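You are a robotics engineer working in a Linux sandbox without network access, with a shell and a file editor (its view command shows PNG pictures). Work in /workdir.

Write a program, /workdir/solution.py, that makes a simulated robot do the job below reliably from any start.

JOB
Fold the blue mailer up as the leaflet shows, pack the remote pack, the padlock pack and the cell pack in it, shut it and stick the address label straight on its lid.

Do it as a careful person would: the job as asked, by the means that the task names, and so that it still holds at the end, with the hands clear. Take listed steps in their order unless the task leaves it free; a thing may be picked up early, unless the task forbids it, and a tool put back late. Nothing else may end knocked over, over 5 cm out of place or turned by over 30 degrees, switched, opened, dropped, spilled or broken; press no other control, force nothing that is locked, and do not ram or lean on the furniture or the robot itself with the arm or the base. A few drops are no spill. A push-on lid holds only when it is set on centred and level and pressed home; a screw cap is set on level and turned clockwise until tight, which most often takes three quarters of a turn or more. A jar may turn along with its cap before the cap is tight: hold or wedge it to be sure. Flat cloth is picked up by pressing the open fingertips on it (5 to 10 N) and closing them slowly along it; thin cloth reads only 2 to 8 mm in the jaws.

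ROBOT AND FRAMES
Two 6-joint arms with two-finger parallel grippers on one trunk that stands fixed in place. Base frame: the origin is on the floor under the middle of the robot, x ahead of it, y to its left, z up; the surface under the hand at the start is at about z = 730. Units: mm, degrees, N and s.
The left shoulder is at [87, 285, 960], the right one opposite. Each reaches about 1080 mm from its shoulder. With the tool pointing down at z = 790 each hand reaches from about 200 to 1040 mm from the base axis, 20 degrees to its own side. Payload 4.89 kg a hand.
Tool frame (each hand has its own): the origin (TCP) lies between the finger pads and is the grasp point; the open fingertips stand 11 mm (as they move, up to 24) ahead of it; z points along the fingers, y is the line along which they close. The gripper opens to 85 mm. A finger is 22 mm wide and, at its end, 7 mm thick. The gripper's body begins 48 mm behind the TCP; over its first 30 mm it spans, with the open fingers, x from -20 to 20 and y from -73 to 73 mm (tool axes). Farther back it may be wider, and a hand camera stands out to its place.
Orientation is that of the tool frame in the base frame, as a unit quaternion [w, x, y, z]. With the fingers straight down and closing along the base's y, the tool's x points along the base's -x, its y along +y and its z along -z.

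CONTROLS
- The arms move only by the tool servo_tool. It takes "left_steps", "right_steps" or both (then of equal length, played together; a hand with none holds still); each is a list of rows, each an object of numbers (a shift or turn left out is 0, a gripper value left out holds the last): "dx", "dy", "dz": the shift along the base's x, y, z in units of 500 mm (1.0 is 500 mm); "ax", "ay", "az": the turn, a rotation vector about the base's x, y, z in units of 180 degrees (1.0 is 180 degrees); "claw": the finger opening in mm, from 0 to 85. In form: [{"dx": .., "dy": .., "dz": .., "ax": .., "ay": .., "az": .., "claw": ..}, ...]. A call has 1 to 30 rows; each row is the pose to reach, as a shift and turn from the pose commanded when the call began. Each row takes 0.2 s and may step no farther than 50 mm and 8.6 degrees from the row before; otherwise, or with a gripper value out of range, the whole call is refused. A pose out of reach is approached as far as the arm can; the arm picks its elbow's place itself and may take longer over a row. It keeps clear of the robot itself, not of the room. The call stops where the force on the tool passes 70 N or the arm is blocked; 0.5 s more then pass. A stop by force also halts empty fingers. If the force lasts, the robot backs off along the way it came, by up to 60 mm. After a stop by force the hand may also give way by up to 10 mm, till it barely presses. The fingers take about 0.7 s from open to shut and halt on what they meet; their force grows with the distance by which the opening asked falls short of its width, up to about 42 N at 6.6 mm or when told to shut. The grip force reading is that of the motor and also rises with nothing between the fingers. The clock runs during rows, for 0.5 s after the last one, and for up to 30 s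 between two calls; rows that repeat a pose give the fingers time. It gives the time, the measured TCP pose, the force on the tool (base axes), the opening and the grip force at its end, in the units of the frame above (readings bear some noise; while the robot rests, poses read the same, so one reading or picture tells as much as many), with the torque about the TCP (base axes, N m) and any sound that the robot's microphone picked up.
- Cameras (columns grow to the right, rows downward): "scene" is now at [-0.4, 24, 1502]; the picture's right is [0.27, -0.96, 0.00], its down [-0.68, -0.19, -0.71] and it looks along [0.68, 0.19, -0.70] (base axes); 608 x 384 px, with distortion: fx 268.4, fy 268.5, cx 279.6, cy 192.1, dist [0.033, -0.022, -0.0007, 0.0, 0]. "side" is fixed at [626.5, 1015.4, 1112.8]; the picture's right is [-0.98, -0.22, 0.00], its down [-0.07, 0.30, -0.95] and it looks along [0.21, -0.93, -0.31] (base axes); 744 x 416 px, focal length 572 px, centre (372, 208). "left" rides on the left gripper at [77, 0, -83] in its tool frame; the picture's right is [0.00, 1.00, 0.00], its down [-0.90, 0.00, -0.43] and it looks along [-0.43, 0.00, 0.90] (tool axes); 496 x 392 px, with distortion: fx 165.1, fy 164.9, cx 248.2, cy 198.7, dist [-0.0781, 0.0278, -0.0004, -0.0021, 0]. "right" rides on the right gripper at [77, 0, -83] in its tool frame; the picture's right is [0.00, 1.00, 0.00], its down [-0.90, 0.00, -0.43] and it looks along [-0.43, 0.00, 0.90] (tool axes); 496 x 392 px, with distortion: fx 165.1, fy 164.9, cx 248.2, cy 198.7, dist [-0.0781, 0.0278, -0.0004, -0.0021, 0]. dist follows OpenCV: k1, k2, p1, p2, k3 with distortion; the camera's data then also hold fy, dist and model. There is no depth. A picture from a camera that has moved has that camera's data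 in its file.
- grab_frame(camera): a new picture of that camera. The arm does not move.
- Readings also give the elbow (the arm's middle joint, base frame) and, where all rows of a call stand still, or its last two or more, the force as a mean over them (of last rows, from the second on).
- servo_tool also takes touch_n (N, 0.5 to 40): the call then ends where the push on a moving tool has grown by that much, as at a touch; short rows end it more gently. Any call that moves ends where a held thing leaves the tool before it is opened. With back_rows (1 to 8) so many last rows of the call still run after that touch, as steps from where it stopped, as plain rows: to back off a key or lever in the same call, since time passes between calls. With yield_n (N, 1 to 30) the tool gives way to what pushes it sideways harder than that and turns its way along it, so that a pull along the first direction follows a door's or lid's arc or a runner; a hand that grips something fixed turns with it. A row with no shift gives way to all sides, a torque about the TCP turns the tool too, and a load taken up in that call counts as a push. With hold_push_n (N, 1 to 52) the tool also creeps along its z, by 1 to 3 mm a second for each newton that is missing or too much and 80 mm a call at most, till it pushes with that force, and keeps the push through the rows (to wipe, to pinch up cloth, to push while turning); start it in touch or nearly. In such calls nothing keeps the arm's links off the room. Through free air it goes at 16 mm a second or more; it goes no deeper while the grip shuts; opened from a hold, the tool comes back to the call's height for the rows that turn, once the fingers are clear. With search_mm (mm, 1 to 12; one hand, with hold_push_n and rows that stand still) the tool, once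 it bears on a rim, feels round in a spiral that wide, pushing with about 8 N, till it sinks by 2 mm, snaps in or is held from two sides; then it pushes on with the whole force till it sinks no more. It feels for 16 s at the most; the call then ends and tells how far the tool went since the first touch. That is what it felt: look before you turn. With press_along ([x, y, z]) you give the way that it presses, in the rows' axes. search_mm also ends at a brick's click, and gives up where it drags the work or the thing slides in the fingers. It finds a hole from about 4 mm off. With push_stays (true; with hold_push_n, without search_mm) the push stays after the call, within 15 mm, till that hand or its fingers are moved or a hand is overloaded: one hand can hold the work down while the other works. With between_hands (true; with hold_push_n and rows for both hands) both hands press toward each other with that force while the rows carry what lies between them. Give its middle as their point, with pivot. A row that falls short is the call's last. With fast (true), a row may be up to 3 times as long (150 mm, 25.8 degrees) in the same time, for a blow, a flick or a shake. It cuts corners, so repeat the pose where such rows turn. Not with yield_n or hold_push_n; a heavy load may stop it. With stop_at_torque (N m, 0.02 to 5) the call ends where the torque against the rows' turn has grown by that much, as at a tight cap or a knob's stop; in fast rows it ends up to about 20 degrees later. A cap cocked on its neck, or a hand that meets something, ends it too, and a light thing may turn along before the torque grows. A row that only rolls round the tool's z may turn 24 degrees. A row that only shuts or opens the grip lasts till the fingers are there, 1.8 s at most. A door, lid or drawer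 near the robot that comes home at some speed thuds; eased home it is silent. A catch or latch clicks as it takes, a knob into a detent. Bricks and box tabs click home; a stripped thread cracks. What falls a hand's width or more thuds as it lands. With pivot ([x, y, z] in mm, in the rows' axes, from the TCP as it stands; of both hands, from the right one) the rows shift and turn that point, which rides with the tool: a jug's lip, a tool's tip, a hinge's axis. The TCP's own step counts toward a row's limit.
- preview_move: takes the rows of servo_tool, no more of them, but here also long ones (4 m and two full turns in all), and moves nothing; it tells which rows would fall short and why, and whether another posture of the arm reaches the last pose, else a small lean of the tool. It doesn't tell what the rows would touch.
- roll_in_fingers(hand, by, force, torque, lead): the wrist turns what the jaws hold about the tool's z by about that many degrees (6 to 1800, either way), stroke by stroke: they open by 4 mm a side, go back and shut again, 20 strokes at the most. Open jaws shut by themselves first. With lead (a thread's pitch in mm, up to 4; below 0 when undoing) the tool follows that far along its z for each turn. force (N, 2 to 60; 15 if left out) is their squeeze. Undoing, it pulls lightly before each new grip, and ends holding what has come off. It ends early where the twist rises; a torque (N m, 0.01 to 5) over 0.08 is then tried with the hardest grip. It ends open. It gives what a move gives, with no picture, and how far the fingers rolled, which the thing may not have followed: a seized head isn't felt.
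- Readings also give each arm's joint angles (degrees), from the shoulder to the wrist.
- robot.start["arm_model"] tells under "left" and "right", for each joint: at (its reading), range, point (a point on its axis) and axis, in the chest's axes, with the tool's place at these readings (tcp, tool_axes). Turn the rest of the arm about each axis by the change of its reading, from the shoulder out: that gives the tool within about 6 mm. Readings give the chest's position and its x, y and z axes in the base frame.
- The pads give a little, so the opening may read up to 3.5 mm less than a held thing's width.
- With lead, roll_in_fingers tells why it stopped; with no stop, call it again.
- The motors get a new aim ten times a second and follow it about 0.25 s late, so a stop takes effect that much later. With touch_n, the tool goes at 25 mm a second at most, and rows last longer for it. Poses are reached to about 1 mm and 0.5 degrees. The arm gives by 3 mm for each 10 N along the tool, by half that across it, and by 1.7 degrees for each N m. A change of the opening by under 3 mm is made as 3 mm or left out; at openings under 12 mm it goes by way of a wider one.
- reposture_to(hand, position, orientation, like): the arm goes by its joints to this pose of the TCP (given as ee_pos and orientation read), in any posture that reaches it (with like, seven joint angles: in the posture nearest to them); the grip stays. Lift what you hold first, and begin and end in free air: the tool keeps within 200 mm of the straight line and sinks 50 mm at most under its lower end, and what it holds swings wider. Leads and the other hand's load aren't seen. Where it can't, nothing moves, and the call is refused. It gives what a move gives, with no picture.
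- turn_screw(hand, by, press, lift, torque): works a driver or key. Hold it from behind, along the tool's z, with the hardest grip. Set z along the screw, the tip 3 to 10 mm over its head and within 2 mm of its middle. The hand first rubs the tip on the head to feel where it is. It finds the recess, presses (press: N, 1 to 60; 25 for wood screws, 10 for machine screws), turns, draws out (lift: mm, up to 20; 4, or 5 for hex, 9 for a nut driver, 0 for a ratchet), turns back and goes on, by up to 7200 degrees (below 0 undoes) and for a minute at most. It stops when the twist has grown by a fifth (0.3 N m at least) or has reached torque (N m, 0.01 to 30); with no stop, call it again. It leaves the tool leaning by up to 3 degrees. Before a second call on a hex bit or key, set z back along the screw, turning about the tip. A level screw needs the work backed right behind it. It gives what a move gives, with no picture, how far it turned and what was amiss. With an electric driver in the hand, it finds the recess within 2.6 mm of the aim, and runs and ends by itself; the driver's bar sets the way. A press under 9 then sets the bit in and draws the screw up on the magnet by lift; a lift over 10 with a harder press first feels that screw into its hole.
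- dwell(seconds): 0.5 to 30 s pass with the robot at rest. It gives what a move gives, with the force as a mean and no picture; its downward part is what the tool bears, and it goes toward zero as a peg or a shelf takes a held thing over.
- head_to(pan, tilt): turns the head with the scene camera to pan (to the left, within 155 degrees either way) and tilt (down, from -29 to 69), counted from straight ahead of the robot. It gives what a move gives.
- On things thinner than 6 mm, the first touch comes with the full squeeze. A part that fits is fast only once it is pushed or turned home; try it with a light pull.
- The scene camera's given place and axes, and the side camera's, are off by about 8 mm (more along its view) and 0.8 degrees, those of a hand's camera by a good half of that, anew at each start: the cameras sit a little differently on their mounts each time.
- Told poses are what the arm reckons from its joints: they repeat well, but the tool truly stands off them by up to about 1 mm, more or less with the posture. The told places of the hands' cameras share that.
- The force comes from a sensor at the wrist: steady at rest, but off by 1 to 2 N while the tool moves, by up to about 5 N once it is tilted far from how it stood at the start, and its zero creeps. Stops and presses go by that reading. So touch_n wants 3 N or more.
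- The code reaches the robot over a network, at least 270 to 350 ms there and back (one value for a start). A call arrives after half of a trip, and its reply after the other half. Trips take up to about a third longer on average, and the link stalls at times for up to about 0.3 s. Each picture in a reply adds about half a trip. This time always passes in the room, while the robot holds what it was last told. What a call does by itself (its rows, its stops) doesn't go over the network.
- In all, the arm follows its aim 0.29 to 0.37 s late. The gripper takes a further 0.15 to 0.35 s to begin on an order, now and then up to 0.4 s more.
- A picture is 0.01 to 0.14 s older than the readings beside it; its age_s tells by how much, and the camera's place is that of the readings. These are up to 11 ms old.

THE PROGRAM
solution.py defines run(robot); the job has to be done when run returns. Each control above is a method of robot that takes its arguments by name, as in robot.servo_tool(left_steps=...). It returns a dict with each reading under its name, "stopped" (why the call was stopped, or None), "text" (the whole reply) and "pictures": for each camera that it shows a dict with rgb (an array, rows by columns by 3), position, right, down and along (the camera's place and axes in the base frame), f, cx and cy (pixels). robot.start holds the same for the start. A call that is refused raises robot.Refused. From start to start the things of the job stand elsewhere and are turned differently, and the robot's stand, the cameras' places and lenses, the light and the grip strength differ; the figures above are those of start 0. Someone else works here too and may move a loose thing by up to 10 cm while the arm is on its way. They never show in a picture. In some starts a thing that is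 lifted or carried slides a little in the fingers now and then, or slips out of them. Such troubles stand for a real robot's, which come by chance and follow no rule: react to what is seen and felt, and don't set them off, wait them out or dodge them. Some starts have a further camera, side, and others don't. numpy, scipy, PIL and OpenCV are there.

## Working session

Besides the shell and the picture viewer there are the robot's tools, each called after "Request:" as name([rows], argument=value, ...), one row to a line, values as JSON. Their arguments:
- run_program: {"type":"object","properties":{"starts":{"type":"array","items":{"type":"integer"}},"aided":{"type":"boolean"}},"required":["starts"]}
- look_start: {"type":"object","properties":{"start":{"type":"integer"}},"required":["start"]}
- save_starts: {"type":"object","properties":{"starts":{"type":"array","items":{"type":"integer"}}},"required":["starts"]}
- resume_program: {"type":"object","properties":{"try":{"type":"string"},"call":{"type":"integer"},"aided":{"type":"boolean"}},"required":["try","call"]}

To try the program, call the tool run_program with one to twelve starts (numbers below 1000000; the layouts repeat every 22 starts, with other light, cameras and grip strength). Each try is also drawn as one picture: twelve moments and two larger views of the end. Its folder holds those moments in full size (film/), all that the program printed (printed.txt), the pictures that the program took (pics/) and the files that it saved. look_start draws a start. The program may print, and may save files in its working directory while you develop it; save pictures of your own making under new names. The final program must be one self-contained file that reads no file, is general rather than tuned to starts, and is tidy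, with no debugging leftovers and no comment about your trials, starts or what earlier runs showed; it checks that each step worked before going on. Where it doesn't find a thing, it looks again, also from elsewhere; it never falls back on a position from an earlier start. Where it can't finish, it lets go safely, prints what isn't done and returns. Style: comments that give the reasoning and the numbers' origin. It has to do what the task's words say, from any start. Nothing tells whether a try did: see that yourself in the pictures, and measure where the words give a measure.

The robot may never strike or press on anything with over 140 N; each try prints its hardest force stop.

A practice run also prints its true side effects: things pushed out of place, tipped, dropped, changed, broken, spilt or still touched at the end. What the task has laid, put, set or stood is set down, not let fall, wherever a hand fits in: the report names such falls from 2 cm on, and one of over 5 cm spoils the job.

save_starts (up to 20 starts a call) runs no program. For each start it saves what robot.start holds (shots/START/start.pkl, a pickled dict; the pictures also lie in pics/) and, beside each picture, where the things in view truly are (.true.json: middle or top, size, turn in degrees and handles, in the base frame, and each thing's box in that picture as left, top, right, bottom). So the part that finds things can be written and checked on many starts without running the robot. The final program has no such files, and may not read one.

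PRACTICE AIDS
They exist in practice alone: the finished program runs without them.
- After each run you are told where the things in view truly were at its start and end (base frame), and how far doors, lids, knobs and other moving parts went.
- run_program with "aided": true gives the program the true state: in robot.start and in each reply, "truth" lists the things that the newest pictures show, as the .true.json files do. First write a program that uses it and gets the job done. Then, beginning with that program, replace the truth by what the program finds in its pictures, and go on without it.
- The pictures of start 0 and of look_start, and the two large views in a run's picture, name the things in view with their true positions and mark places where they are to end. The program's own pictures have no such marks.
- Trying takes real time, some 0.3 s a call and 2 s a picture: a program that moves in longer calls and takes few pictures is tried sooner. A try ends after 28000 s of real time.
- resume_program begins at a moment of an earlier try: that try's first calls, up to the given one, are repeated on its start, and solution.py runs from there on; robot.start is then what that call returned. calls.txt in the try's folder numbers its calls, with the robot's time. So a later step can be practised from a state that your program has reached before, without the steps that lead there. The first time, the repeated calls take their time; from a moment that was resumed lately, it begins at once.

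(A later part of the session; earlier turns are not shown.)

```bash
cd /workdir && cat p/6_pack.py; cat w/dev.py; cat w/fl
```

```text
# ---------------------------------------------------------------- packing

# Across the mailer, where each pack is set down and where it is then pushed to. The fingers' links keep the
# hand from the side walls; the outer packs end within 76 mm of the middle, which leaves room for the wings.
BERTHS = {'remote pack': (28, 50), 'padlock pack': (-28, -52), 'cell pack': (-3, -3)}
LOW, HIGH = 26, 78      # a carried pack's foot: over the other packs, over the mailer's rim
TILT = 12               # the hand leans this far toward the robot, to clear the raised lid

# Where the right hand passes lower than a pack's top while it folds (u0, u1, v0, v1)
LANES = ((-42, 20, -320, -220), (-30, 100, -258, -100), (100, 195, -275, -100))


def overhead(pose):
    """The pose raised over the tall things, and drawn in, as a stretched arm has no height to spare."""
    p, R, opening = pose
    rise = max(0, TABLE + 150 - p[2])
    return p + rise * np.r_[-R[:2, 2], 1], R, opening


class Grasp:
    """A way to hold a pack: the hand is turned against its length by a multiple of 90 degrees and tilted
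    about the closing line, which keeps the pads flat on its sides. With a skew, the hand comes down turned
    by that much more, and the shutting fingers turn the light pack square to them."""

    def __init__(self, name, hand, turn, tilt, skew=0):
        self.name, self.hand, self.turn, self.tilt, self.skew = name, hand, turn, tilt, skew
        self.width = PACKS[name][0].size[turn % 180 == 0]
        self.span = (self.width + 22 * sind(abs(skew))) / cosd(skew)    # what the 22 mm wide fingers have to pass
        self.open, self.shut = min(self.span + 14, 85), self.width - 2.5    # the lightest grip that the jaws have

    def pose(self, state, opening, lift=0, back=0):
        """With the fingers' lowest corner 4 mm over the pack's foot; `back` withdraws along the fingers."""
        return Frame(state).tip((0, 0, 4 + 11 * sind(self.tilt) + lift), rz(self.turn) @ ry(-self.tilt) @ DOWN, opening,
                                (0, 0, back))

    def squared(self, state):
        return {**state, 'yaw': state['yaw'] + self.skew}

    def suits(self, state):
        """Whether the jaws open wide enough, and the camera stays more or less on the robot's side."""
        return self.span < 78 and abs(wrap(state['yaw'] + self.turn + self.skew)) <= 110

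    def facing(self, state):
        """A pack lies the same when turned half round: the one of the two states that turns the hand less."""
        return {**state, 'yaw': wrap(state['yaw'] + self.turn, 180) - self.turn}

    def approach(self, state):
        return [self.pose(state, self.open, 25, 45), self.pose(state, self.open, 25), self.pose(state, self.open)]


class Packing:
    """Moving the packs out of the blank's way, and later into the mailer."""

    def __init__(self, scene, folding):
        self.scene, self.arms, self.folding = scene, scene.arms, folding
        self.taken = None       # the cells that the folding will need
        self.folded = False
        self.bumped = set()     # (pack, turn of the hand) for the grasps that met something
        self.begun = set()      # the packs that have been over the mailer

    # ---- planning

    def choose_home(self):
        """Pick the work place: the front wall over the table's edge, the middle far enough out for the left elbow,
        and, of the places that both hands reach, the one where the blank meets the least."""
        scene, table = self.scene, self.scene.table
        options = []
        for y in (215, 200, 230, 185, 245):
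            home = table.frame.state(max(75, 690 - table.edge), y - table.frame.p[1])
            swept = np.any([table.under(MAILER, state, 8) for state in sliding(scene.box, home, 8)], axis=0)
            options.append((np.sum(swept & table.tall) // 30, len(options), home, swept))
        for _, _, scene.home, swept in sorted(options, key=lambda option: option[:2]):
            frame, name = Frame(scene.home), next(iter(PACKS))
            grasp = Grasp(name, RIGHT, 0, TILT)
            if (self.arms.reaches(RIGHT, [grasp.pose(frame.state(5, BERTHS[name][0]), grasp.shut, HIGH)])
                    and self.arms.reaches(LEFT, [fork(frame, -134, z, 50) for z in (90, 20)])):
                break
        u, v, _ = np.moveaxis(frame.local(table.cells), -1, 0)
        self.taken = np.any([swept] + [(u0 < u) & (u < u1) & (v0 < v) & (v < v1) for u0, u1, v0, v1 in LANES], axis=0)

    def others(self, name, margin=0):
        table = self.scene.table
        return np.any([table.under(PACKS[other][0], state, margin) for other, state in self.scene.packs.items()
                       if other != name] + [np.zeros_like(table.tall)], axis=0)

    def gaps(self, name, poses, box):
        """How near each point of a hand that goes through these poses comes to the tall things (80 mm at most),
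        the other packs and, if its state is given, the folded mailer with its raised lid. The packs' places are
        known three times as well as the rest, so a millimetre from them counts as three."""
        table = self.scene.table
        poses = poses[:1] + [pose for a, b in zip(poses, poses[1:]) for pose in between(a, b, rows_needed(a, b, 15, 8))]
        points = np.vstack([hand_points(pose) for pose in poses])
        height = points[:, 2] - TABLE
        gaps = [np.maximum(table.distance(table.tall, points), height - 80),
                3 * np.maximum(table.distance(self.others(name), points), height - 18)]
        if box:
            u, v, w = Frame(box).local(points).T
            gaps += [np.max([abs(u) - 55, abs(v) - 97, w - 67], axis=0),
                     np.max([abs(u - 56) - 12, abs(v) - 140, w - 225], axis=0)]
        return np.min(gaps, axis=0)

    def route(self, grasp, state, box):
        """The poses that carry a pack low from where it lies to the mailer's right side, round the lid."""
        frame = Frame(box)
        u, v, _ = frame.local(placed(state)[1])
        stops = [frame.state(min(u, 190), -235), frame.state(20, -225)] if u > 60 else []
        stops = [grasp.facing(stop) for stop in stops + [frame.state(5, -165)]]
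        return [grasp.pose(stop, grasp.shut, LOW) for stop in [state] + stops]

    def packing_grasp(self, name, state, box, margin):
        """The grasp that takes a pack from here straight into the mailer, if there is one."""
        for turn in sorted((0, 180), key=lambda turn: abs(wrap(state['yaw'] + turn))):
            grasp = Grasp(name, RIGHT, turn, TILT)
            if (grasp.suits(state) and (name, turn) not in self.bumped
                    and self.gaps(name, grasp.approach(state) + self.route(grasp, state, box), box).min() > margin
                    and self.arms.reaches(RIGHT, grasp.approach(state))):
                return grasp
        return None

    def any_grasps(self, name, state):
        """The grasps that can be made here, the roomiest and plainest first. A steeper tilt reaches farther.
        Once the lid is up, it is in the way of the left forearm."""
        options = []
        for tilt, turn, skew, hand in product((TILT, 25, 35, 44), (0, 180, 90, -90), (0, -20, 20),
                                              (RIGHT,) if self.folded else (RIGHT, LEFT)):
            grasp = Grasp(name, hand, turn, tilt, skew)
            if grasp.suits(state) and (name, turn) not in self.bumped:
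                way = grasp.approach(grasp.squared(state))
                want = np.maximum(18 - self.gaps(name, way, self.folded and self.scene.box), 0)
                cost = want.max() + 5 * want.mean() + tilt / 8 + abs(skew) / 8 + 4 * (hand == LEFT) + (turn % 180 > 0)
                options.append((cost, grasp, way))
        for _, grasp, way in sorted(options, key=lambda option: option[0]):
            if self.arms.reaches(grasp.hand, [overhead(way[0])] + way):
                yield grasp

    def free_places(self, name, blocked, cost):
        """Up to eight states, the cheapest first, in which the pack would lie off the blocked cells with room for
        the fingers. It may overhang the table's edge by 10 mm; to lie on a lead costs dearly."""
        table, (length, width, _) = self.scene.table, PACKS[name][0].size
        blocked = blocked | table.tall | self.others(name, 8)
        leads = cv2.morphologyEx(np.uint8(table.low), cv2.MORPH_CLOSE, disc(30 / table.CELL))
        leads[:4] = 0       # that is the edge itself

        def costs(along_u, along_v):
            kernel = int(along_v / table.CELL) | 1, int(along_u / table.CELL) | 1
            on_blocked, on_leads = (cv2.boxFilter(np.float32(m), -1, kernel, normalize=False) for m in (blocked, leads))
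            return np.where((on_blocked > .5) | (table.u[:, None] < along_u / 2 - 10), np.inf, cost + 15 * on_leads)
        field, places = np.array([costs(length, width + 28), costs(width + 28, length) + 20]), []
        while len(places) < 8 and np.isfinite(field.min()):
            k, i, j = np.unravel_index(np.argmin(field), field.shape)
            places.append((field[k, i, j], table.frame.state(table.u[i], table.v[j], 90 * k)))
            field[k, max(i - 15, 0):i + 16, max(j - 15, 0):j + 16] = np.inf
        return places

    def plan_parking(self, name):
        """A grasp, a carrying height and a place from which the pack can go straight into the mailer: mostly at
        the table's edge, which is bare. The left hand doesn't reach that far, and only brings the pack nearer."""
        scene, table, state = self.scene, self.scene.table, self.scene.packs[name]
        box = self.folded and scene.box

        def from_place(x, y):
            return np.linalg.norm(table.cells[..., :2] - (x, y), axis=2)
        places = self.free_places(name, self.taken, table.u[:, None] + .3 * from_place(state['x'], state['y']))
        places = {RIGHT: [(cost, place) for cost, place in places
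                          if self.packing_grasp(name, place, box or scene.home, 8)],
                  LEFT: self.free_places(name, table.under(MAILER, scene.box, 4), from_place(table.edge + 150, 0))}
        for grasp in self.any_grasps(name, state):
            for _, place in places[grasp.hand]:
                place = grasp.facing(place)
                for lift in (LOW, HIGH + 10):
                    way = [grasp.pose(s, grasp.shut, lift) for s in (grasp.squared(state), place)]
                    # Where the pack lies now, the grasp is as roomy as can be had; so only the rest is judged.
                    onward = between(*way, 6) + grasp.approach(place)[::-1]
                    if self.gaps(name, onward, box).min() > 3:
                        if self.arms.reaches(grasp.hand, way + grasp.approach(place)):
                            return grasp, lift, place
                        break
        raise Trouble(f'there is no way to move the {name} aside')

    # ---- handling

    def seen_from_above(self, grasp):
        """Hover over a pack and measure it again. Returns whether it lay where it was thought to."""
        scene, name, hand = self.scene, grasp.name, grasp.hand
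        before = scene.packs[name]
        hover = grasp.approach(grasp.squared(before))[0]
        # Glare may hide a pack from one side, so there are other sides to look from.
        others = [ROOM.tip((before['x'] - 30, before['y'], 130), ry(-20) @ rz(turn) @ DOWN, 85)
                  for turn in (0, 70, -70)]
        for pose in [hover] + others:
            if pose is hover or self.arms.reaches(hand, [pose]):
                self.travel(hand, pose)
                view = self.arms.view(hand)
                state, sure = max((scene.table.locate(*PACKS[name], [view], before, radius) for radius in (24, 120)),
                                  key=lambda t: t[1])
                if sure > .55:
                    scene.packs[name] = {**state, 'yaw': before['yaw'] + wrap(state['yaw'] - before['yaw'], 180)}
                    if pose is not hover:
                        self.travel(hand, hover)
                    return apart(scene.packs[name], before) < 12
        self.travel(hand, REST[hand])
        scene.find_pack(name)
        return False

    def travel(self, hand, pose):
        """Go over everything on the table, and round the raised lid, to a pose."""
        here = self.arms.aim[hand]
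        way = [overhead(here), overhead(pose), pose]
        if self.folded and hand == RIGHT and max(self.scene.frame().local(p[0])[0] for p in (here, pose)) > 40:
            way.insert(1, self.scene.frame().tip((40, -260, 150), ry(-TILT) @ DOWN, pose[2]))
        self.arms.move(hand, way)

    @contextmanager
    def picked(self, grasp, lift, refuge):
        """Take a pack up. If the work with it goes wrong, it is set down at the refuge and not let fall."""
        arms, name, state = self.arms, grasp.name, grasp.squared(self.scene.packs[grasp.name])
        first, *way = grasp.approach(state)
        arms.move(grasp.hand, first, wait=1)
        if arms.move(grasp.hand, way, step=5, touch_n=6):
            self.bumped.add((name, grasp.turn))
            raise Trouble(f'the fingers came down on something beside the {name}')
        self.bumped.clear()
        arms.move(grasp.hand, grasp.pose(state, grasp.shut), wait=3)
        try:
            self.carry(grasp, [grasp.pose(state, grasp.shut, lift)])
            yield
        except Trouble:
            if self.holds(grasp):
                (x, y, _), R = arms.measured(grasp.hand)
                above = grasp.pose(refuge, grasp.shut, HIGH)
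                self.carry(grasp, [(vec(x, y, above[0][2]), R, grasp.shut), above, grasp.pose(refuge, grasp.shut, 12)])
                self.set_down(grasp, refuge)
                self.scene.packs[name] = refuge
            raise

    def holds(self, grasp):
        """Empty jaws reach the opening asked; a pack stops them about 2 mm short of it."""
        return self.arms.width(grasp.hand) > grasp.shut + .8

    def carry(self, grasp, way):
        self.arms.move(grasp.hand, way, step=25, loaded=True)
        if not self.holds(grasp):
            raise Trouble(f'the {grasp.name} is not in the {NAME[grasp.hand]} hand')

    def set_down(self, grasp, state):
        """Lower till the pack stands, and let go. Returns whether it got all the way down."""
        arms = self.arms
        arms.move(grasp.hand, grasp.pose(state, grasp.shut, -2), step=4, touch_n=4, loaded=True)
        if arms.tip(grasp.hand)[2] > Frame(state).p[2] + 4 + 11 * sind(grasp.tilt) + 10:
            return False
        arms.grip(grasp.hand, grasp.width + 7, wait=3)
        arms.move(grasp.hand, grasp.pose(state, grasp.width + 7, 30), step=12)
        return True

    def park(self, name):
        scene = self.scene
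        grasp, lift, place = self.plan_parking(name)
        self.travel(-grasp.hand, REST[-grasp.hand])
        if not self.seen_from_above(grasp):
            return
        with self.picked(grasp, lift, grasp.squared(scene.packs[name])):
            self.carry(grasp, [grasp.pose(place, grasp.shut, z) for z in (lift, 12)])
            if not self.set_down(grasp, place):
                raise Trouble(f'the {name} came down on something')
        scene.packs[name] = place
        self.travel(grasp.hand, REST[grasp.hand])

    def make_room(self):
        """Park each pack that lies in the blank's way, or that could not be fetched once the lid is up."""
        scene = self.scene
        if not scene.home:
            self.choose_home()
        for _ in range(10):
            awkward = [name for name, state in scene.packs.items()
                       if (scene.table.under(PACKS[name][0], state) & self.taken).sum() > 12
                       or not self.packing_grasp(name, state, scene.home, 6)]
            if not awkward:
                break
            self.park(min(awkward, key=lambda name: scene.packs[name]['x']))
        else:
            raise Trouble('the packs could not be cleared out of the way')
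        for hand in NAME:
            self.travel(hand, REST[hand])

    def seen_inside(self, name, v, radius=24):
        """Where across the mailer a pack lies in it, looked for near v; None if it doesn't show there."""
        frame = self.scene.frame()
        view = self.scene.view_from(RIGHT, frame.tip((5, v / 2 - 15, 110), rx(8) @ ry(-TILT) @ DOWN, 85))
        state, sure = self.scene.table.locate(*PACKS[name], [view], {**frame.state(5, v), 'z': BOARD}, radius)
        u, v, _ = frame.local(placed(state)[1])
        return (u, v) if sure > .3 and abs(u) < 35 and abs(v) < 72 else None

    def put_in(self, name):
        arms, scene = self.arms, self.scene
        for _ in range(5):
            grasp = self.packing_grasp(name, scene.packs[name], scene.box, 2)
            if not grasp:
                self.park(name)
            elif self.seen_from_above(grasp):
                break
        else:
            raise Trouble(f'the {name} could not be taken')
        with self.picked(grasp, LOW, grasp.facing(scene.frame().state(5, -185))):
            self.carry(grasp, self.route(grasp, scene.packs[name], scene.box)[1:])
            scene.look(LEFT)
            gate, berth = ({**grasp.facing(scene.frame().state(5, v)), 'z': BOARD} for v in (-165, BERTHS[name][0]))
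            self.begun.add(name)
            self.carry(grasp, [grasp.pose(s, grasp.shut, HIGH - BOARD) for s in (gate, berth)])
            if not self.set_down(grasp, berth):
                raise Trouble(f'the {name} caught on the way into the mailer')
        arms.move(RIGHT, grasp.pose(berth, grasp.width + 7, 80))

    def push_across(self, name, u, v):
        """Push a pack on to its berth with the shut fingers."""
        arms, frame, goal = self.arms, self.scene.frame(), BERTHS[name][1]
        way = np.sign(goal - v)
        reach = way * (PACKS[name][0].size[1] / 2 + 11)     # a finger is 11 mm thick at the height of a pack's top

        def finger(v, z):
            return frame.tip((np.clip(u, -5, 8), v, z), ry(-TILT) @ DOWN, 0)
        start = v - reach - 4 * way
        if abs(start) > 45:     # the fingers' links would meet the wall
            return
        arms.move(RIGHT, [finger(start, 90), finger(start, 40)], wait=3)
        arms.move(RIGHT, finger(start, 10), step=10)
        arms.move(RIGHT, finger(goal - reach, 10), step=5, wait=1)
        arms.move(RIGHT, [finger(goal - 1.3 * reach, 10), finger(goal - 1.3 * reach, 90)])

    def stow(self, name):
        scene, (first, last) = self.scene, BERTHS[name]
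        self.folded = True
        self.folding.bring_home()
        outside = scene.frame().tip((5, -170, 130), ry(-TILT) @ DOWN, 85)
        place = None
        if name in self.begun:      # it may have slipped out over the mailer
            self.arms.move(RIGHT, outside)
            place = self.seen_inside(name, 0, 75)
            self.arms.move(RIGHT, outside)
        if not place:
            self.put_in(name)
            place = self.seen_inside(name, first)
        if place and last != first and abs(place[1] - last) > 4:
            self.push_across(name, *place)
            place = self.seen_inside(name, last, 50)
        if not place:
            raise Trouble(f'the {name} does not show in the mailer')
        del scene.packs[name]
        self.arms.move(RIGHT, outside)


# ======== DEV ONLY
import sys as _sys, os as _os, pickle as _pk, traceback as _tb
FINE=()
_SH={'left':'L','right':'R','front':'f','back':'b','ear':'E','wall':'','outer':'O','inner':'I','top':'T','lid':'lid','wing':'W','flap':''}
def _log(s): open('log.txt','a').write(s.replace('-0,','0,').replace('-0)','0)')+'\n')
def _V(v): return '('+','.join(f'{x:.0f}' for x in v)+')'
def _key(n):
    w=n.split()[2:]; s={'left':LEFT,'right':RIGHT}.get(w[0])
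    if s is None: return w[0]
    w=' '.join(w[1:]); return ({'outer wall':'outer','inner wall':'inner','wall top':'strip','lid wing':'wing'}.get(w,w),s)
def _ks(k): return k if isinstance(k,str) else 'LR'[k[1]<0]+''.join(x[0] for x in k[0].split())
class _Spy:
    def __init__(s,robot):
        s.r=robot; s.start=robot.start; s.Refused=robot.Refused; s.n=0; s.T={}; s.A={}; s.upd(robot.start); s.old={}; s.job=None; s.last=robot.start
    def upd(s,r):
        if 'truth' in r: s.fresh={_key(t['name']) for t in r['truth'] if 'now' in t and t['name'].startswith('blue')}
        for t in r.get('truth',[]):
            if 'now' in t:
                if t['name'].startswith('blue'): s.A[_key(t['name'])]=t['now']
            else: s.T[t['name']]=t
    def box(s):
        m=s.T.get('blue mailer')
        return m and dict(x=m['centre'][0],y=m['centre'][1],yaw=wrap(m['yaw']+90))
    def where(s):
        f=_sys._getframe(2); out=[]
        while f:
            if type(f.f_locals.get('self')).__name__ in('Scene','Folding','Packing','Labelling'): out.append(f'{f.f_code.co_name}{f.f_lineno-f.f_code.co_firstlineno}')
            f=f.f_back
        return out[0] if out else ''
    def __getattr__(s,name):
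        def call(**kw):
            r=getattr(s.r,name)(**kw); s.n+=1; s.upd(r)
            if name=='grab_frame': s.pic=s.n
            if name in('grab_frame','preview_move'): return r
            s.last=r; b=s.job and (s.job[0].box); F=Frame(dict(x=b['x'],y=b['y'],yaw=b['yaw'])) if b else ROOM; o=f'#{s.n} {s.where()}'
            for h in NAME:
                w,x,y,z=r[NAME[h]+'_orientation']; W=r[NAME[h]+'_grip_width']; f=vec(*r[NAME[h]+'_contact_force'])
                tip=vec(*r[NAME[h]+'_ee_pos'])+Rotation.from_quat([x,y,z,w]).as_matrix()[:,2]*tip_ahead(np.clip(W,0,85))
                if NAME[h]+'_steps' in kw: o+=f" {'LR'[h<0]}{_V(F.local(tip))}w{W:.0f}"
                if np.linalg.norm(f)>4.5: o+=f" F{'LR'[h<0]}{_V(f@F.R)}"
            if r.get('stopped'): o+=' STOP:'+re.sub(r'stopped |; the commanded.*|\(\w+ hand\)','',r['stopped'])[:70]
            for l in r['text'].split('\n'):
                if any(k in l for k in('sound','heard','short','click','reach')): o+=' |'+l[:150]
            now={_ks(k):v for k,v in s.A.items()}; m=s.T.get('blue mailer')
            if m:
                now['M']=np.r_[F.local(vec(*m['centre'])),wrap(m['yaw']+90-bearing(F.R[:,0])),m['tilt']]
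                for n,k in(('remote pack','rem'),('padlock pack','pad'),('cell pack','cell'),('address label','lab')):
                    t=s.T.get(n)
                    if t: now[k]=np.r_[t['centre'],t['yaw'],t['tilt']]
                if np.max(np.abs(v-s.old.get(k,0*v)))>=(.3 if k in FINE else 2):
                    s.old[k]=v
                    if k in('rem','pad','cell','lab'): v=np.r_[F.local(v[:3]),wrap(v[3]+90-bearing(F.R[:,0]),180),v[4]]
                    o+=f' {k}={v:.{int(k in FINE)}f}' if np.isscalar(v) else f' {k}{_V(v)}'
            if hasattr(type(s.r),'report'): o+=s.r.report()
            _log(o); return r
        return call
_measure=Scene.measure
def _spy_measure(state,view,shade,loose):
    got,share=_measure(state,view,shade,loose); b=SPY.box()
    if getattr(SPY,'seen',0)!=SPY.pic: _pk.dump((state,view.camera,view.mount.copy(),loose,b and {**b,**SPY.A}),open(f'look{SPY.pic:03d}.pk','wb'))
    o=f'  look#{SPY.pic}{"b"*(getattr(SPY,"seen",0)==SPY.pic)} {share:.2f}'; SPY.seen=SPY.pic
    if b:
        o+=f" err({got['x']-b['x']:.1f},{got['y']-b['y']:.1f},{got['yaw']-b['yaw']:.1f})"+''.join(f' {_ks(k)}={got[k]:.0f}/{SPY.A.get(k,-999):.0f}'+'?'*(k not in SPY.fresh) for k in loose)
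        if CHEAT and (share<.4 or apart(got,b)>6): got={**got,**b}; share=.9; o+=' CHEAT'
    else: o+=f" ({got['x']:.1f},{got['y']:.1f},{got['yaw']:.1f})"+''.join(f' {_ks(k)}={got[k]:.0f}' for k in loose)
    _log(o); return got,share
Scene.measure=staticmethod(_spy_measure)
_locate=Table.locate
def _spy_locate(self,block,colour,views,state,radius):
    got,sure=_locate(self,block,colour,views,state,radius)
    if _sys._getframe(1).f_code.co_name!='find' or type(_sys._getframe(1).f_locals['self']).__name__!='Table':
        n='address label' if block is LABEL else next(k for k,v in PACKS.items() if v[0] is block); t=SPY.T.get(n); o=f'  see#{SPY.pic} {n[:3]} {sure:.2f}'
        if t:
            b=dict(x=t['centre'][0],y=t['centre'][1],yaw=wrap(t['yaw']+90,180)); e=(got['x']-b['x'],got['y']-b['y'],wrap(got['yaw']-b['yaw'],180)); o+=' err(%.1f,%.1f,%.1f)'%e
            _pk.dump((n,state,views[0].camera,views[0].mount.copy(),radius,b),open(f'see{SPY.pic:03d}.pk','wb'))
            if CHEAT and (sure<.5 or np.abs(e).max()>5): got={**got,**b}; sure=1; o+=' CHEAT'
        _log(o)
    return got,sure
Table.locate=_spy_locate
_plan=plan
def plan(*job):
    if RESUME:
        D,SPY.n,SPY.T,SPY.A=_pk.load(open(RESUME[0],'rb'))
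        job[0].arms.mounts.update(D.pop()); aim=D.pop(); job[0].arms.aim=aim
        for o,d in zip(job,D):
            if 'table' in d and d['table']: t=Table.__new__(Table); t.__dict__.update(d['table']); t.frame=Frame(t.frame); d['table']=t
            o.__dict__.update(d)
    SPY.job=job; out=[]
    if globals().get('CUSTOM'):
        SPY.n=globals().get('CALL',SPY.n); SPY.upd(SPY.start); job[0].arms.resync(NAME)
        def custom():
            try: CUSTOM(*job)
            except Exception as e: _log('EXC '+repr(e)+' @ '+' < '.join(f'{f.name}:{f.lineno}' for f in _tb.extract_tb(e.__traceback__)[:0:-1][:4]))
            job[0].let_go=lambda:None
        return [('custom',custom)]
    for k,(what,step) in enumerate(_plan(*job)):
        def logged(k=k,what=what,step=step):
            D=[{a:b for a,b in o.__dict__.items() if a not in('scene','arms','folding')} for o in job]
            if D[0]['table']: t=D[0]['table']; D[0]['table']={**t.__dict__,'frame':dict(x=t.frame.p[0],y=t.frame.p[1],yaw=t.yaw)}
            try: _os.path.exists(f'state{k}.pk') or _pk.dump((D+[job[0].arms.aim,job[0].arms.mounts],SPY.n,SPY.T,SPY.A),open(f'state{k}.pk','wb'))
            except Exception as e: _log(f'no state: {e}')
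            _log(f"== {k} {what} after call {SPY.n} t={SPY.last['time_s']:.0f}")
            try: step()
            except Exception as e: _log('EXC '+repr(e)+' @ '+' < '.join(f'{f.name}:{f.lineno}' for f in _tb.extract_tb(e.__traceback__)[:0:-1][:4])); raise
        if (not RESUME or k>=RESUME[1]) and k<=UPTO: out.append((what,logged))
    return out
_run=run
def run(robot):
    global SPY
    SPY=_Spy(robot); _run(SPY); _log(f"== end call {SPY.n} t={SPY.last['time_s']:.0f}")
#!/bin/bash
sed -E 's/ [LR][IOT]=(89|90|91)//g; s/ [LR][bf]E=(88|89|90|91)//g; s/ [bf]=(89|90|91) / /g; s/ [bf]=(89|90|91) / /g; s/[LR](outer|inner|front)wall~[LR]pad:[0-9]+//g; s/the force on the tool changed.*asked[^M]*/touch /' | cut -c1-220
```

```bash
cd /workdir && cat p/5_fold.py
```

```text
# ---------------------------------------------------------------- folding
# Creased board springs back to a little over half of the angle that it was bent to, so whatever has to stay
# up is either bent well past upright or held. One hand holds the light mailer while the other folds.
# Poses are written for a hand that works from the left; a mirrored frame makes them the right hand's.

ACROSS = rz(-90) @ DOWN     # fingers down and closing along u, the camera on the hand's own side
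PINCH = 42                  # from the front crease to the ends of the fingers that hold the front wall
SEATED = 57                 # pressed to this height, with about 16 N, a side wall's strip lies level
FORK = 26                   # the flattest that the left wrist gets the fingers near the table's edge


def front_grip(frame, angle, opening=0, r=PINCH):
    """Fingers astride the front wall, which stands at this angle; the hand leans away from the other one."""
    return frame.tip((-HALF_U - r * cosd(angle), 35, BOARD / 2 + r * sind(angle)),
                     ry(angle - 90) @ rx(-25) @ ACROSS, opening)


def wall_grip(frame, opening=0, z=32, v=90.1):
    """Fingers astride a finished side wall, leaning away from the lid."""
    return frame.tip((-5, v, z), ry(-15) @ DOWN, opening)


def beside(frame, place, lean, opening=0, y=0, u=0):
    """Fingers closing across a side wall and leaning outward; the point y of their ends is at place (v, w)."""
    return frame.tip((u, *place), rx(-lean) @ DOWN, opening, (0, y, 0))


def under_side(frame, angle, r=112, u=0):
    """The shut fingers' upper edge under the unrolled side wall, r from its crease."""
    return beside(frame, (HALF_V, 1) + r * heading(angle) + BOARD / 2 * heading(angle - 90), 50, y=-7, u=u)


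def behind_back(frame, angle, r, v, slope=None):
    """The shut fingers' side against the outside of the back wall or of the lid above it."""
    slope = slope or np.interp(angle, [60, 100, 140], [22, 35, 48])
    forward, roll = np.interp(angle, [40, 85, 105, 140], [.12, -.2, -.2, .05]), np.interp(angle, [95, 140], [0, 50])
    R = pointing((forward, -cosd(slope), -sind(slope)), (-cosd(roll), 0, sind(roll)))
    out = vec(sind(angle), 0, -cosd(angle))
    gap = BOARD / 2 + 11 * abs(R[:, 0] @ out) + 7 * abs(R[:, 1] @ out)
    return frame.tip(vec(HALF_U + r * cosd(angle), v, BOARD / 2 + r * sind(angle)) + gap * out, R, 0)


def pressing(state, side, z):
    """The fingertips' edge on a flat side wall. The right arm is nearly stretched, so it leans toward its shoulder."""
    v, turn = (110, 0) if side == LEFT else (135, 30)
    return Frame(state, side).tip((0, v, z), rz(turn) @ rx(-35) @ rz(90) @ DOWN, 40, (-11, 0, 0))


def fork(frame, u, z, opening):
    return frame.tip((u, 35, z), ry(FORK - 90) @ rx(-25) @ ACROSS, opening)


def lid_point(lid, short, out=BOARD / 2):
    """(u, w) of a point on the lid's outside, so far short of the tuck's crease."""
    return vec(HALF_U, WALL + BOARD / 2) + (LID - short) * heading(90 + lid) + out * heading(lid)


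def one_finger(frame, place, tilt, opening, which):
    """The end of the FRONT or BACK finger at (u, w), in the middle of the mailer's width."""
    return frame.tip((place[0], 0, place[1]), ry(-tilt) @ ACROSS, opening, (0, which * opening / 2, 0))


def on_lid(frame, lid, tilt, opening=60, lift=0):
    return one_finger(frame, lid_point(lid, 31) + (0, lift), tilt, opening, BACK)


class Folding:
    """The leaflet's steps 2 to 7."""

    def __init__(self, scene):
        self.scene, self.arms = scene, scene.arms
        self.held = None        # the mailer's state when the holding hand took it
        self.done = set()       # the sides whose tabs have clicked, and the flaps that stay bent

    def holding(self, hand, **lifted):
        return Frame({**self.held, **lifted}, hand)

    def expect(self, crease, low, high):
        if not low <= self.scene.box[crease] <= high:
            what = crease if isinstance(crease, str) else f'{NAME[crease[1]]} {crease[0]}'
            raise Trouble(f'the {what} panel stands at {self.scene.box[crease]:.0f} degrees')

    def check_grip(self, hand, thickness):
        if not -2.5 < self.arms.width(hand) - thickness < 4:
            raise Trouble(f'the {NAME[hand]} hand does not hold the mailer')

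    # ---- holding

    def drag_to_edge(self):
        """Slide the flat blank under both hands till its front wall overhangs the table's edge."""
        arms, scene = self.arms, self.scene
        goal = scene.table.frame.state(78, scene.table.frame.local(placed(scene.home)[1])[1])
        for _ in range(5):
            scene.look(LEFT)
            if apart(scene.box, goal) < 14 and scene.table.frame.local(scene.frame().p)[0] < 82:
                return
            arms.move(RIGHT, standby(Frame(goal, RIGHT)))
            hands = [LEFT] + [RIGHT] * arms.reaches(RIGHT, [pressing(scene.box, RIGHT, z) for z in (60, -4)])

            def press(states, z, **options):
                arms.move(LEFT, *[[pressing(state, side, z) for state in states] for side in hands], **options)
            press([scene.box], 60)
            press([scene.box], 9)
            press([scene.box], -4, step=4, wait=1)      # 7 mm into the board: the arms give, with about 10 N
            # The fingers slip on the board by nearly a third of their way, so they go that much farther.
            way = sliding(scene.box, goal, share=1 + min(.4, 35 / apart(scene.box, goal)))
            press(way, -4, step=10, turn=3, wait=1)
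            press(way[-1:], 60)
            arms.move(RIGHT, standby(Frame(goal, RIGHT)))
            scene.box.update(goal)
        raise Trouble('the blank does not slide to the edge')

    def fork_front(self):
        """Take the flat front wall by its overhang, raising it to the fingers' slope as they shut."""
        arms, frame = self.arms, self.scene.frame()
        self.scene.box = {'front': 0, 'back': 0, 'lid': 0, **self.scene.box}
        u = -HALF_U - PINCH * cosd(FORK)
        arms.move(LEFT, [fork(frame, *p, 50) for p in ((-122, 90), (-122, 20), (-112, 11), (u, 3))])
        arms.move(LEFT, [fork(frame, u, 3, opening) for opening in (35, 18)], wait=2)
        arms.move(LEFT, [fork(frame, u, 12, 18), front_grip(frame, FORK, 18), front_grip(frame, FORK)], wait=3)
        self.taken(LEFT, BOARD, lambda f: front_grip(f, FORK))
        self.scene.box['front'] = FORK

    def take_front(self):
        """Take the creased front wall as it stands, and hold it upright."""
        arms, frame, angle = self.arms, self.scene.frame(), self.scene.box['front']
        arms.move(LEFT, [front_grip(frame, angle, 30, r) for r in (110, 75, PINCH)])
        arms.move(LEFT, front_grip(frame, angle), wait=3)
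        self.taken(LEFT, BOARD, lambda f: front_grip(f, angle))
        self.turn_front(90)

    def turn_front(self, angle):
        self.arms.move(LEFT, [front_grip(self.holding(LEFT), a) for a in span(self.scene.box['front'], angle, 7)])
        self.scene.box['front'] = angle

    def leave_front(self):
        frame, angle = self.holding(LEFT), self.scene.box['front']
        self.arms.move(LEFT, front_grip(frame, angle, 30), wait=2)
        self.arms.move(LEFT, [front_grip(frame, angle, 30, r) for r in (75, 110)] + [standby(frame)])

    def take_wall(self):
        arms, frame = self.arms, self.scene.frame(RIGHT)
        arms.move(RIGHT, [wall_grip(frame, 36, 110, 140), wall_grip(frame, 36, 92), wall_grip(frame, 36)])
        arms.move(RIGHT, wall_grip(frame), wait=3)
        self.taken(RIGHT, STRIP + BOARD, wall_grip)

    def leave_wall(self, frame):
        self.arms.move(RIGHT, wall_grip(frame, 36), wait=2)
        self.arms.move(RIGHT, [wall_grip(frame, 36, 92), wall_grip(frame, 36, 130, 150), standby(frame)])

    def taken(self, hand, thickness, grip):
        """Check a new grip, and bring the mailer back to its place with it."""
        scene = self.scene
        self.check_grip(hand, thickness)
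        if apart(scene.box, scene.home) > 8:
            way = [grip(Frame(state, hand)) for state in sliding(scene.box, scene.home)]
            self.arms.move(hand, way, step=12, turn=3)
            scene.box.update(scene.home)
        self.held = dict(scene.box)

    # ---- front and back

    def raise_ends(self):
        """Bend the back wall so far that it stays nearly upright by itself, then crease the front wall."""
        scene = self.scene
        if 'front' in scene.box:        # begun before
            scene.look(RIGHT, 'back', 'front')
        if scene.box.get('front', 0) < 32:
            self.drag_to_edge()
            self.fork_front()
            if scene.box['back'] < 25:
                self.swing_bottom()
                scene.look(RIGHT, 'back')
                self.expect('back', 25, 75)
            if scene.box['back'] < 70:
                self.overbend_back()
                scene.look(RIGHT, 'back')
                self.expect('back', 70, 100)
            # The grip shifts as it bends the flat wall, so it is given up and later taken anew.
            self.turn_front(98)
            self.turn_front(54)
            self.leave_front()
            scene.look(RIGHT, 'front', 'back')
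        self.expect('front', 32, 75)

    def swing_bottom(self):
        """No finger gets under the flat lid. So the right hand pins the lid and the left swings all the rest
        up about the back crease; laid down again, the lid stands off the table."""
        arms, left, right = self.arms, self.holding(LEFT), self.holding(RIGHT)

        def pin(u, v, z):
            return right.tip((u, v, z), pointing((.08, -sind(52), -cosd(52)), (0, 0, 1)), 0, (-11, 0, 0))

        def swung(angle):
            r = 2 * HALF_U + 2 * sind(min(angle, 90))
            wall = angle + np.interp(angle, [0, 70], [FORK, 0])
            u, w = vec(HALF_U, BOARD / 2) + (r * heading(angle) + PINCH * heading(wall)) * (-1, 1)
            return left.tip((u, 35, w), ry(wall - 90) @ rx(-25) @ ACROSS, 0)
        arms.move(RIGHT, [pin(100, 110, 90), pin(140, 68, 25), pin(140, 68, 8)])
        arms.move(RIGHT, pin(140, 68, 0), step=4, wait=1)
        arms.move(LEFT, [swung(a) for a in span(0, 107, 7)], step=25, wait=1)
        arms.move(LEFT, [swung(a) for a in span(107, 45, 7)], step=25)
        arms.move(RIGHT, [pin(135, 80, 20), pin(135, 185, 50), pin(120, 200, 90)])
        arms.move(LEFT, [swung(a) for a in span(45, 0, 7)], step=25)
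        self.check_grip(LEFT, BOARD)
        self.scene.box['back'] = 40

    def overbend_back(self):
        """Bend the back wall to 150 degrees, from where it springs back to 87. The side walls fold its flat ears
        back on the way."""
        arms, frame = self.arms, self.scene.frame(RIGHT)
        first = self.scene.box['back'] - 7

        def push(angle):        # first under the lid's wing, which stands highest, then on the wall itself
            return behind_back(frame, angle, np.interp(angle, [35, 60, 80, 105], [130, 110, 110, 50]),
                               np.interp(angle, [80, 105], [104, 68]))
        arms.move(RIGHT, [behind_back(frame, first + 20, 130, 190), behind_back(frame, first, 130, 155), push(first)])
        arms.move(RIGHT, [push(a) for a in span(first, 105, 5)], step=20)
        arms.move(RIGHT, [push(a) for a in span(105, 136, 5)], step=12)
        for angle in (146, 152, 155, 158):      # the arm gives by the last 8 degrees
            arms.move(RIGHT, push(angle), step=3)
            if np.linalg.norm(arms.force(RIGHT)) > 20:      # 150 degrees take 14 N
                break
        arms.dwell(3)       # held bent, board creeps
        arms.move(RIGHT, [push(a) for a in span(angle, 105, 7)]
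                  + [behind_back(frame, a, 50, 68, 35) for a in (100, 90, 80, 68)]
                  + [behind_back(frame, 68, 55, 175, 35)])
        self.scene.box.update({'back': 85, ('back ear', LEFT): -16, ('back ear', RIGHT): -16})

    def right_back(self):
        """The crease's friction holds the back wall anywhere from 75 to 87 degrees; leave it at the most, as
        under 83 its ear is in the way of the side wall's strip."""
        frame = self.scene.frame(RIGHT)

        def push(angle, v=104):
            return behind_back(frame, angle, 110, v)
        self.arms.move(RIGHT, [push(73, 200), push(48, 170), push(48)])
        self.arms.move(RIGHT, [push(a) for a in span(48, 98, 6)], step=20)
        self.arms.move(RIGHT, [push(a) for a in span(94, 76, 2)] + [push(64), push(64, 170), push(85, 200)], step=25)
        self.arms.move(RIGHT, beside(frame, (195, 100), 35))        # round the wing's end

    # ---- sides

    def fold_ear(self, side, end):
        """Lead an ear round its crease to 170 degrees, from where it springs back to square."""
        arms, frame = self.arms, self.scene.frame(side)
        leaning = end == BACK and side == RIGHT     # that wall is still loose, and yields to a push high up
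        wall, height, a, b, over = (86, 14, 37, 30, 4) if leaning else (89.5, 30, 34, 28, 2)
        up, inward = vec(end * cosd(wall), 0, sind(wall)), vec(-end * sind(wall), 0, cosd(wall))
        R = pointing(-cosd(35) * (vec(0, cosd(15), 0) + sind(15) * inward) - sind(35) * up, (-1, 0, 0))

        def at(out, ahead, lift=0):
            return frame.tip(vec(end * HALF_U, EAR_V + out, BOARD / 2 + lift) + height * up + ahead * inward, R, 0)
        arms.move(side, [at(85, -35, 25), at(a, -32)])
        arms.move(side, [at(a + 2, -15)] + [at(a * cosd(t) + 2, b * sind(t)) for t in range(0, 151, 15)]
                  + [at(4 - a, 15 - over)], step=11, wait=1)
        arms.move(side, [at(4 - a, b), at(-10, b + 8), at(40, b + 8), at(70, b + 8, 25)], step=30)
        self.scene.box['front ear' if end == FRONT else 'back ear', side] = 90

    def lift_side(self, side, raised, lowered, u):
        """The holder raises this side off the table, the fingers go under it, and they lead it upright."""
        arms, frame = self.arms, self.scene.frame(side)

        def at(v, z):
            return beside(frame, (v, z), 50, y=-7, u=u)
        arms.move(side, [at(200, 130), at(250, 85), at(245, 26)], raised, step=30)
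        arms.move(side, at(203, 26))
        arms.move(side, under_side(frame, 14, u=u), lowered, step=15, wait=1)
        arms.move(side, [under_side(frame, a, u=u * (90 - a) / 70) for a in span(20, 90, 5)], step=12, wait=1)

    def roll_side(self, side):
        """With the side wall upright against the ears, one finger backs it and the other leads the inner wall
        over and down, till a squeeze at the foot brings its tab to the slot."""
        arms, frame = self.arms, self.scene.frame(side)

        def inner(bend):        # where a finger bears on the inner wall; the strip's crease takes the first of the bend
            return (vec(HALF_V, 64.5) + STRIP * heading(90 + min(.85 * bend, 95)) + 45 * heading(90 + bend)
                    + BOARD / 2 * heading(bend))

        def astride(bend, z):
            d = inner(bend) - (HALF_V + BOARD / 2, z)
            width = np.linalg.norm(d)
            return beside(frame, inner(bend), 180 - bearing(d) % 360, width, -width / 2)
        arms.move(side, [beside(frame, inner(0), 52, w, -w / 2 - 7) for w in (10, 20, 30, 40, 50, 60, 68)], wait=1)
        arms.move(side, [beside(frame, inner(bend), 52, 68, -34 - 7 * (bend < 40)) for bend in range(10, 51, 10)],
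                  step=10)
        arms.move(side, astride(60, 42), wait=1)
        way = (70, 43), (80, 43), (90, 43), (100, 42), (110, 40), (120, 37), (135, 33)
        arms.move(side, [astride(bend, z) for bend, z in way], step=6, turn=5, wait=1)
        arms.move(side, beside(frame, (78, 9), 0, 34), step=8, wait=1)
        for opening in (26, 18, 10, 0):
            arms.move(side, beside(frame, (95 - max(opening, STRIP + BOARD) / 2, 9), 0, opening), wait=2)
        arms.dwell(2)
        arms.move(side, beside(frame, (90.1, 9), 0, 30), wait=2)
        arms.move(side, beside(frame, (90.1, 85), 0, 30))
        self.scene.box.update({('outer', side): 90, ('strip', side): 88, ('inner', side): 92})

    def press_side(self, side, depths):
        """Press on the strip, which drives the tab into its slot, till it clicks. The wall's top is at 66 mm
        and the arm gives 0.3 mm per newton, so 60 mm is a light press and 51 mm is one of 28 N."""
        arms, frame, clicks = self.arms, self.scene.frame(side), self.arms.clicks
        arms.move(side, [beside(frame, (88, z), 0) for z in (90, 72)], wait=3)
        for z in depths:
            arms.move(side, beside(frame, (88, z), 0), step=4, wait=1)
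            if arms.clicks > clicks:
                break
        arms.move(side, beside(frame, (88, 90), 0))

    def fold_right(self):
        arms, scene, outer = self.arms, self.scene, ('outer', RIGHT)
        scene.box.setdefault(outer, 0)
        scene.look(RIGHT, 'front', 'back', outer)
        self.take_front()
        if scene.box[outer] < 20:
            scene.look(RIGHT, 'back')
            self.fold_ear(RIGHT, FRONT)
            self.fold_ear(RIGHT, BACK)
            scene.look(RIGHT, 'back')

            # Lifted by its front wall, the mailer hangs level only with that wall at the crease's resting angle.
            def carried(angle, z):
                return front_grip(self.holding(LEFT, z=z, roll=-z / 7), angle)
            self.lift_side(RIGHT, [carried(70, 8), carried(50, 22), carried(42, 34)],
                           [carried(50, 12), carried(60, 0), carried(75, 0), carried(90, 0)], -15)
            frame = scene.frame(RIGHT)
            arms.move(RIGHT, [under_side(frame, a) for a in span(80, 30, 10)] + [under_side(frame, 28, 150)], step=25)
            scene.box.update({outer: 40, 'back': 77})
            self.check_grip(LEFT, BOARD)
            scene.look(RIGHT, 'back', outer)
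            self.expect(outer, 20, 60)
        clicks = arms.clicks
        if scene.box[outer] < 75:
            self.right_back()
            frame = scene.frame(RIGHT)
            arms.move(RIGHT, [under_side(frame, 35, 165), under_side(frame, 22, 150), under_side(frame, 22)])
            arms.move(RIGHT, [under_side(frame, a) for a in span(30, 90, 5)], step=12, wait=1)
            self.roll_side(RIGHT)
        self.latch(RIGHT, clicks)
        self.right_back()
        self.turn_front(93)
        self.turn_front(90)
        self.press_side(RIGHT, (SEATED,))
        self.leave_front()
        scene.box.update(front=89.5, back=89.5)
        scene.look(RIGHT, outer)
        self.expect(outer, 75, 110)
        scene.box[outer] = 90

    def latch(self, side, clicks):
        """Press on the rolled wall till its tab clicks, unless it has since `clicks` were counted."""
        if self.arms.clicks == clicks and side not in self.done:
            self.press_side(side, (60, 57, 54, 51))
            if self.arms.clicks == clicks:
                raise Trouble(f'the {NAME[side]} wall did not click home')
        self.done.add(side)

    def fold_left(self):
        arms, scene, outer = self.arms, self.scene, ('outer', LEFT)
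        scene.box.setdefault(outer, 0)
        scene.look(LEFT, outer)
        self.take_wall()
        clicks = arms.clicks
        if scene.box[outer] < 20:
            scene.look(LEFT)
            self.fold_ear(LEFT, BACK)
            self.fold_ear(LEFT, FRONT)
            scene.look(LEFT)

            def rolled(angle):      # about the right wall's foot
                return wall_grip(self.holding(RIGHT, z=HALF_V * sind(angle), roll=angle))
            clicks = arms.clicks
            self.lift_side(LEFT, [rolled(0), rolled(5), rolled(10)], [rolled(5), rolled(0)], 0)
            self.roll_side(LEFT)
        self.latch(LEFT, clicks)
        self.press_side(LEFT, (SEATED + 2,))
        self.leave_wall(self.holding(RIGHT))
        scene.look(LEFT, outer)
        self.expect(outer, 75, 110)
        scene.box[outer] = 90

    def bring_home(self):
        """Slide the open mailer back to the work place, if someone has moved it."""
        self.scene.look(LEFT)
        if apart(self.scene.box, self.scene.home) > 25:
            self.take_wall()
            self.leave_wall(self.holding(RIGHT))
            self.scene.look(LEFT)

    # ---- lid

    def fold_tuck(self):
        """Bend the tuck to 132 degrees, from where it springs back to about 75. The lid is leant back meanwhile,
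        as the forearm would meet the table with the fingers any flatter than 80 degrees from the vertical."""
        arms, frame = self.arms, self.scene.frame()

        def grip(tuck, lid, r=28, opening=0):
            place = (vec(HALF_U, 25, WALL + BOARD / 2) + LID * vec(-sind(lid), 0, cosd(lid))
                     + r * vec(-sind(lid + tuck), 0, cosd(lid + tuck)))
            return frame.tip(place, ry(-lid - tuck) @ rx(-30) @ ACROSS, opening)
        arms.move(LEFT, [frame.tip((15, 140, 290), rx(-30) @ ACROSS, 50), grip(0, 0, 95, 50), grip(0, 0, 28, 50)])
        arms.move(LEFT, grip(0, 0), wait=3)
        self.check_grip(LEFT, BOARD)
        arms.move(LEFT, [grip(t, np.interp(t, [55, 132], [0, -52])) for t in span(0, 132, 7)], wait=1)
        arms.dwell(3)
        arms.move(LEFT, [grip(*p) for p in np.linspace((132, -52), (80, -17), 8)])
        arms.move(LEFT, grip(80, -17, 28, 40), wait=2)
        arms.move(LEFT, grip(80, -17, 95, 40))
        self.scene.box.update(tuck=75, lid=-21)

    def fold_wing(self, side):
        """Lead a wing round with one finger and squeeze it toward the lid with both, to 160 degrees, from where it
        springs back to square. Under 88 degrees it would land on the side wall."""
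        arms, frame = self.arms, self.scene.frame(side)
        lid = ry(-self.scene.box['lid'] - 1)
        R = lid @ pointing((0, -cosd(28), -sind(28)), (0, 0, 1))

        def at(out, ahead, opening=60, back=0, lift=0):     # the front finger's corner, from the wing's crease
            return frame.tip(vec(HALF_U, WING_V, WALL + BOARD / 2) + lid @ vec(-ahead, out, 62 + lift), R, opening,
                             (11, opening / 2 + back, 0))
        arms.move(side, [at(110, 40, lift=50), at(90, -30, back=7, lift=30), at(85, -30, back=7), at(36, -22, back=7)])
        arms.move(side, [at(37 * cosd(a) + 1.5 * sind(a), 36 * sind(a) + 14 * sind(2 * a), back=7 * (a < 85))
                         for a in range(0, 91, 15)] + [at(-8, 34), at(-18, 30), at(-28, 28)], step=8)
        arms.move(side, [at(-30, 32, 34), at(-34, 24, 26), at(-42, 24, 26)], step=8, wait=2)
        arms.move(side, at(-42, 16, 18), wait=16)
        arms.move(side, [at(-34, 22, 34), at(-28, 33, 56)], wait=2)
        arms.move(side, [at(-5, 34), at(70, 34), at(90, 34, lift=60)], step=30)
        self.scene.box.update({('wing', side): 90, 'lid': -22})

    def fold_flaps(self):
        scene = self.scene
        if not {'tuck', ('wing', LEFT)} <= self.done:
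            scene.look(RIGHT)
            self.take_wall()
            if 'tuck' not in self.done:
                self.fold_tuck()
                self.confirm(LEFT, 'tuck', 50)
            self.fold_wing(LEFT)
            self.confirm(LEFT, ('wing', LEFT), 35)
            self.leave_wall(self.holding(RIGHT))
        scene.look(LEFT)
        scene.box['front'] = 90
        self.take_front()
        self.fold_wing(RIGHT)
        self.confirm(RIGHT, ('wing', RIGHT), 35)
        self.leave_front()

    def confirm(self, hand, crease, least):
        """Check by eye that a flap has stayed bent. Once it shows against the blue lid the picture tells no
        more, so the board's known spring gives its exact angle."""
        angle = self.scene.box[crease]
        self.scene.look(hand, crease)
        self.expect(crease, least, 120)
        self.scene.box[crease] = angle
        self.done.add(crease)

    def shut_lid(self):
        scene = self.scene
        scene.look(LEFT, 'lid')
        if scene.box['lid'] < 15 and apart(scene.box, scene.home) > 15:
            self.take_front()
            self.leave_front()
            scene.look(LEFT, 'lid')
        if scene.box['lid'] < 65:
            self.lead_lid()
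        frame = scene.frame()
        self.arms.move(LEFT, [on_lid(frame, lid, np.interp(lid, [77, 86], [15, 0])) for lid in (77, 80, 84, 88, 93)],
                       step=8, wait=2)
        self.arms.move(LEFT, on_lid(frame, 90, 0, lift=60))
        scene.box.update(lid=91, tuck=89)
        scene.look(LEFT, 'lid')
        self.expect('lid', 85, 100)

    def lead_lid(self):
        """The rear finger drives the lid and the front one keeps the tuck bent past square, till its edge is behind
        the front wall. The push down on the tuck keeps the mailer in place."""
        arms, scene = self.arms, self.scene
        frame, first, before = scene.frame(), scene.box['lid'] - 5, dict(scene.box)

        def on_tuck(lid, tuck, r, tilt=0, opening=None, lift=0):
            place = lid_point(lid, 0, 0) + r * heading(90 + lid + tuck) + BOARD / 2 * heading(lid + tuck)
            opening = opening or min(55, (lid_point(lid, 0) - place) @ heading(lid) / cosd(lid - tilt))
            return one_finger(frame, place + (0, lift), tilt, opening, FRONT)

        def spanning(lid, place):
            d = lid_point(lid, 32) - place
            return one_finger(frame, place, bearing(d), np.linalg.norm(d), FRONT)
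        arms.move(LEFT, [frame.tip((-20, 60, 260), ACROSS, 55)] + [on_tuck(first, 80, 24, 0, 55, z) for z in (40, 10)])
        arms.move(LEFT, [on_tuck(first + 2, 86, 24, 0, 55, 2), on_tuck(first + 6, 94, 25, 0, 55, 1),
                         on_tuck(first + 12, 98, 26, 0, 55)], step=6, wait=1)
        arms.move(LEFT, [on_tuck(lid, 100, 28, 0, 50) for lid in span(first + 15, 20, 5)], step=10, wait=1)
        arms.move(LEFT, [on_tuck(lid, np.interp(lid, [20, 48], [100, 114]), np.interp(lid, [20, 48], [28, 38]),
                                 np.interp(lid, [25, 60], [0, 22])) for lid in range(25, 51, 5)], step=10, wait=1)
        # With a wing caught on its wall the lid stays at 25 degrees, and going on would pull the mailer off the table.
        scene.box.update(lid=45, tuck=115)
        scene.look(RIGHT, 'lid')
        scene.box['tuck'] = 80
        if scene.box['lid'] < 35 or apart(scene.box, before) > 15:
            arms.grip(LEFT, 85)
            raise Trouble('a wing has caught on its wall')
        arms.move(LEFT, [spanning(lid, (u, w)) for lid, u, w in ((55, -39, 79), (60, -40, 75), (65, -42, 73),
                                                                 (69, -44, 72), (73, -46, 71), (77, -49, 70))],
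                  step=6, wait=1)
        arms.move(LEFT, [on_lid(frame, 77, 15, opening) for opening in (45, 60)], wait=1)
```

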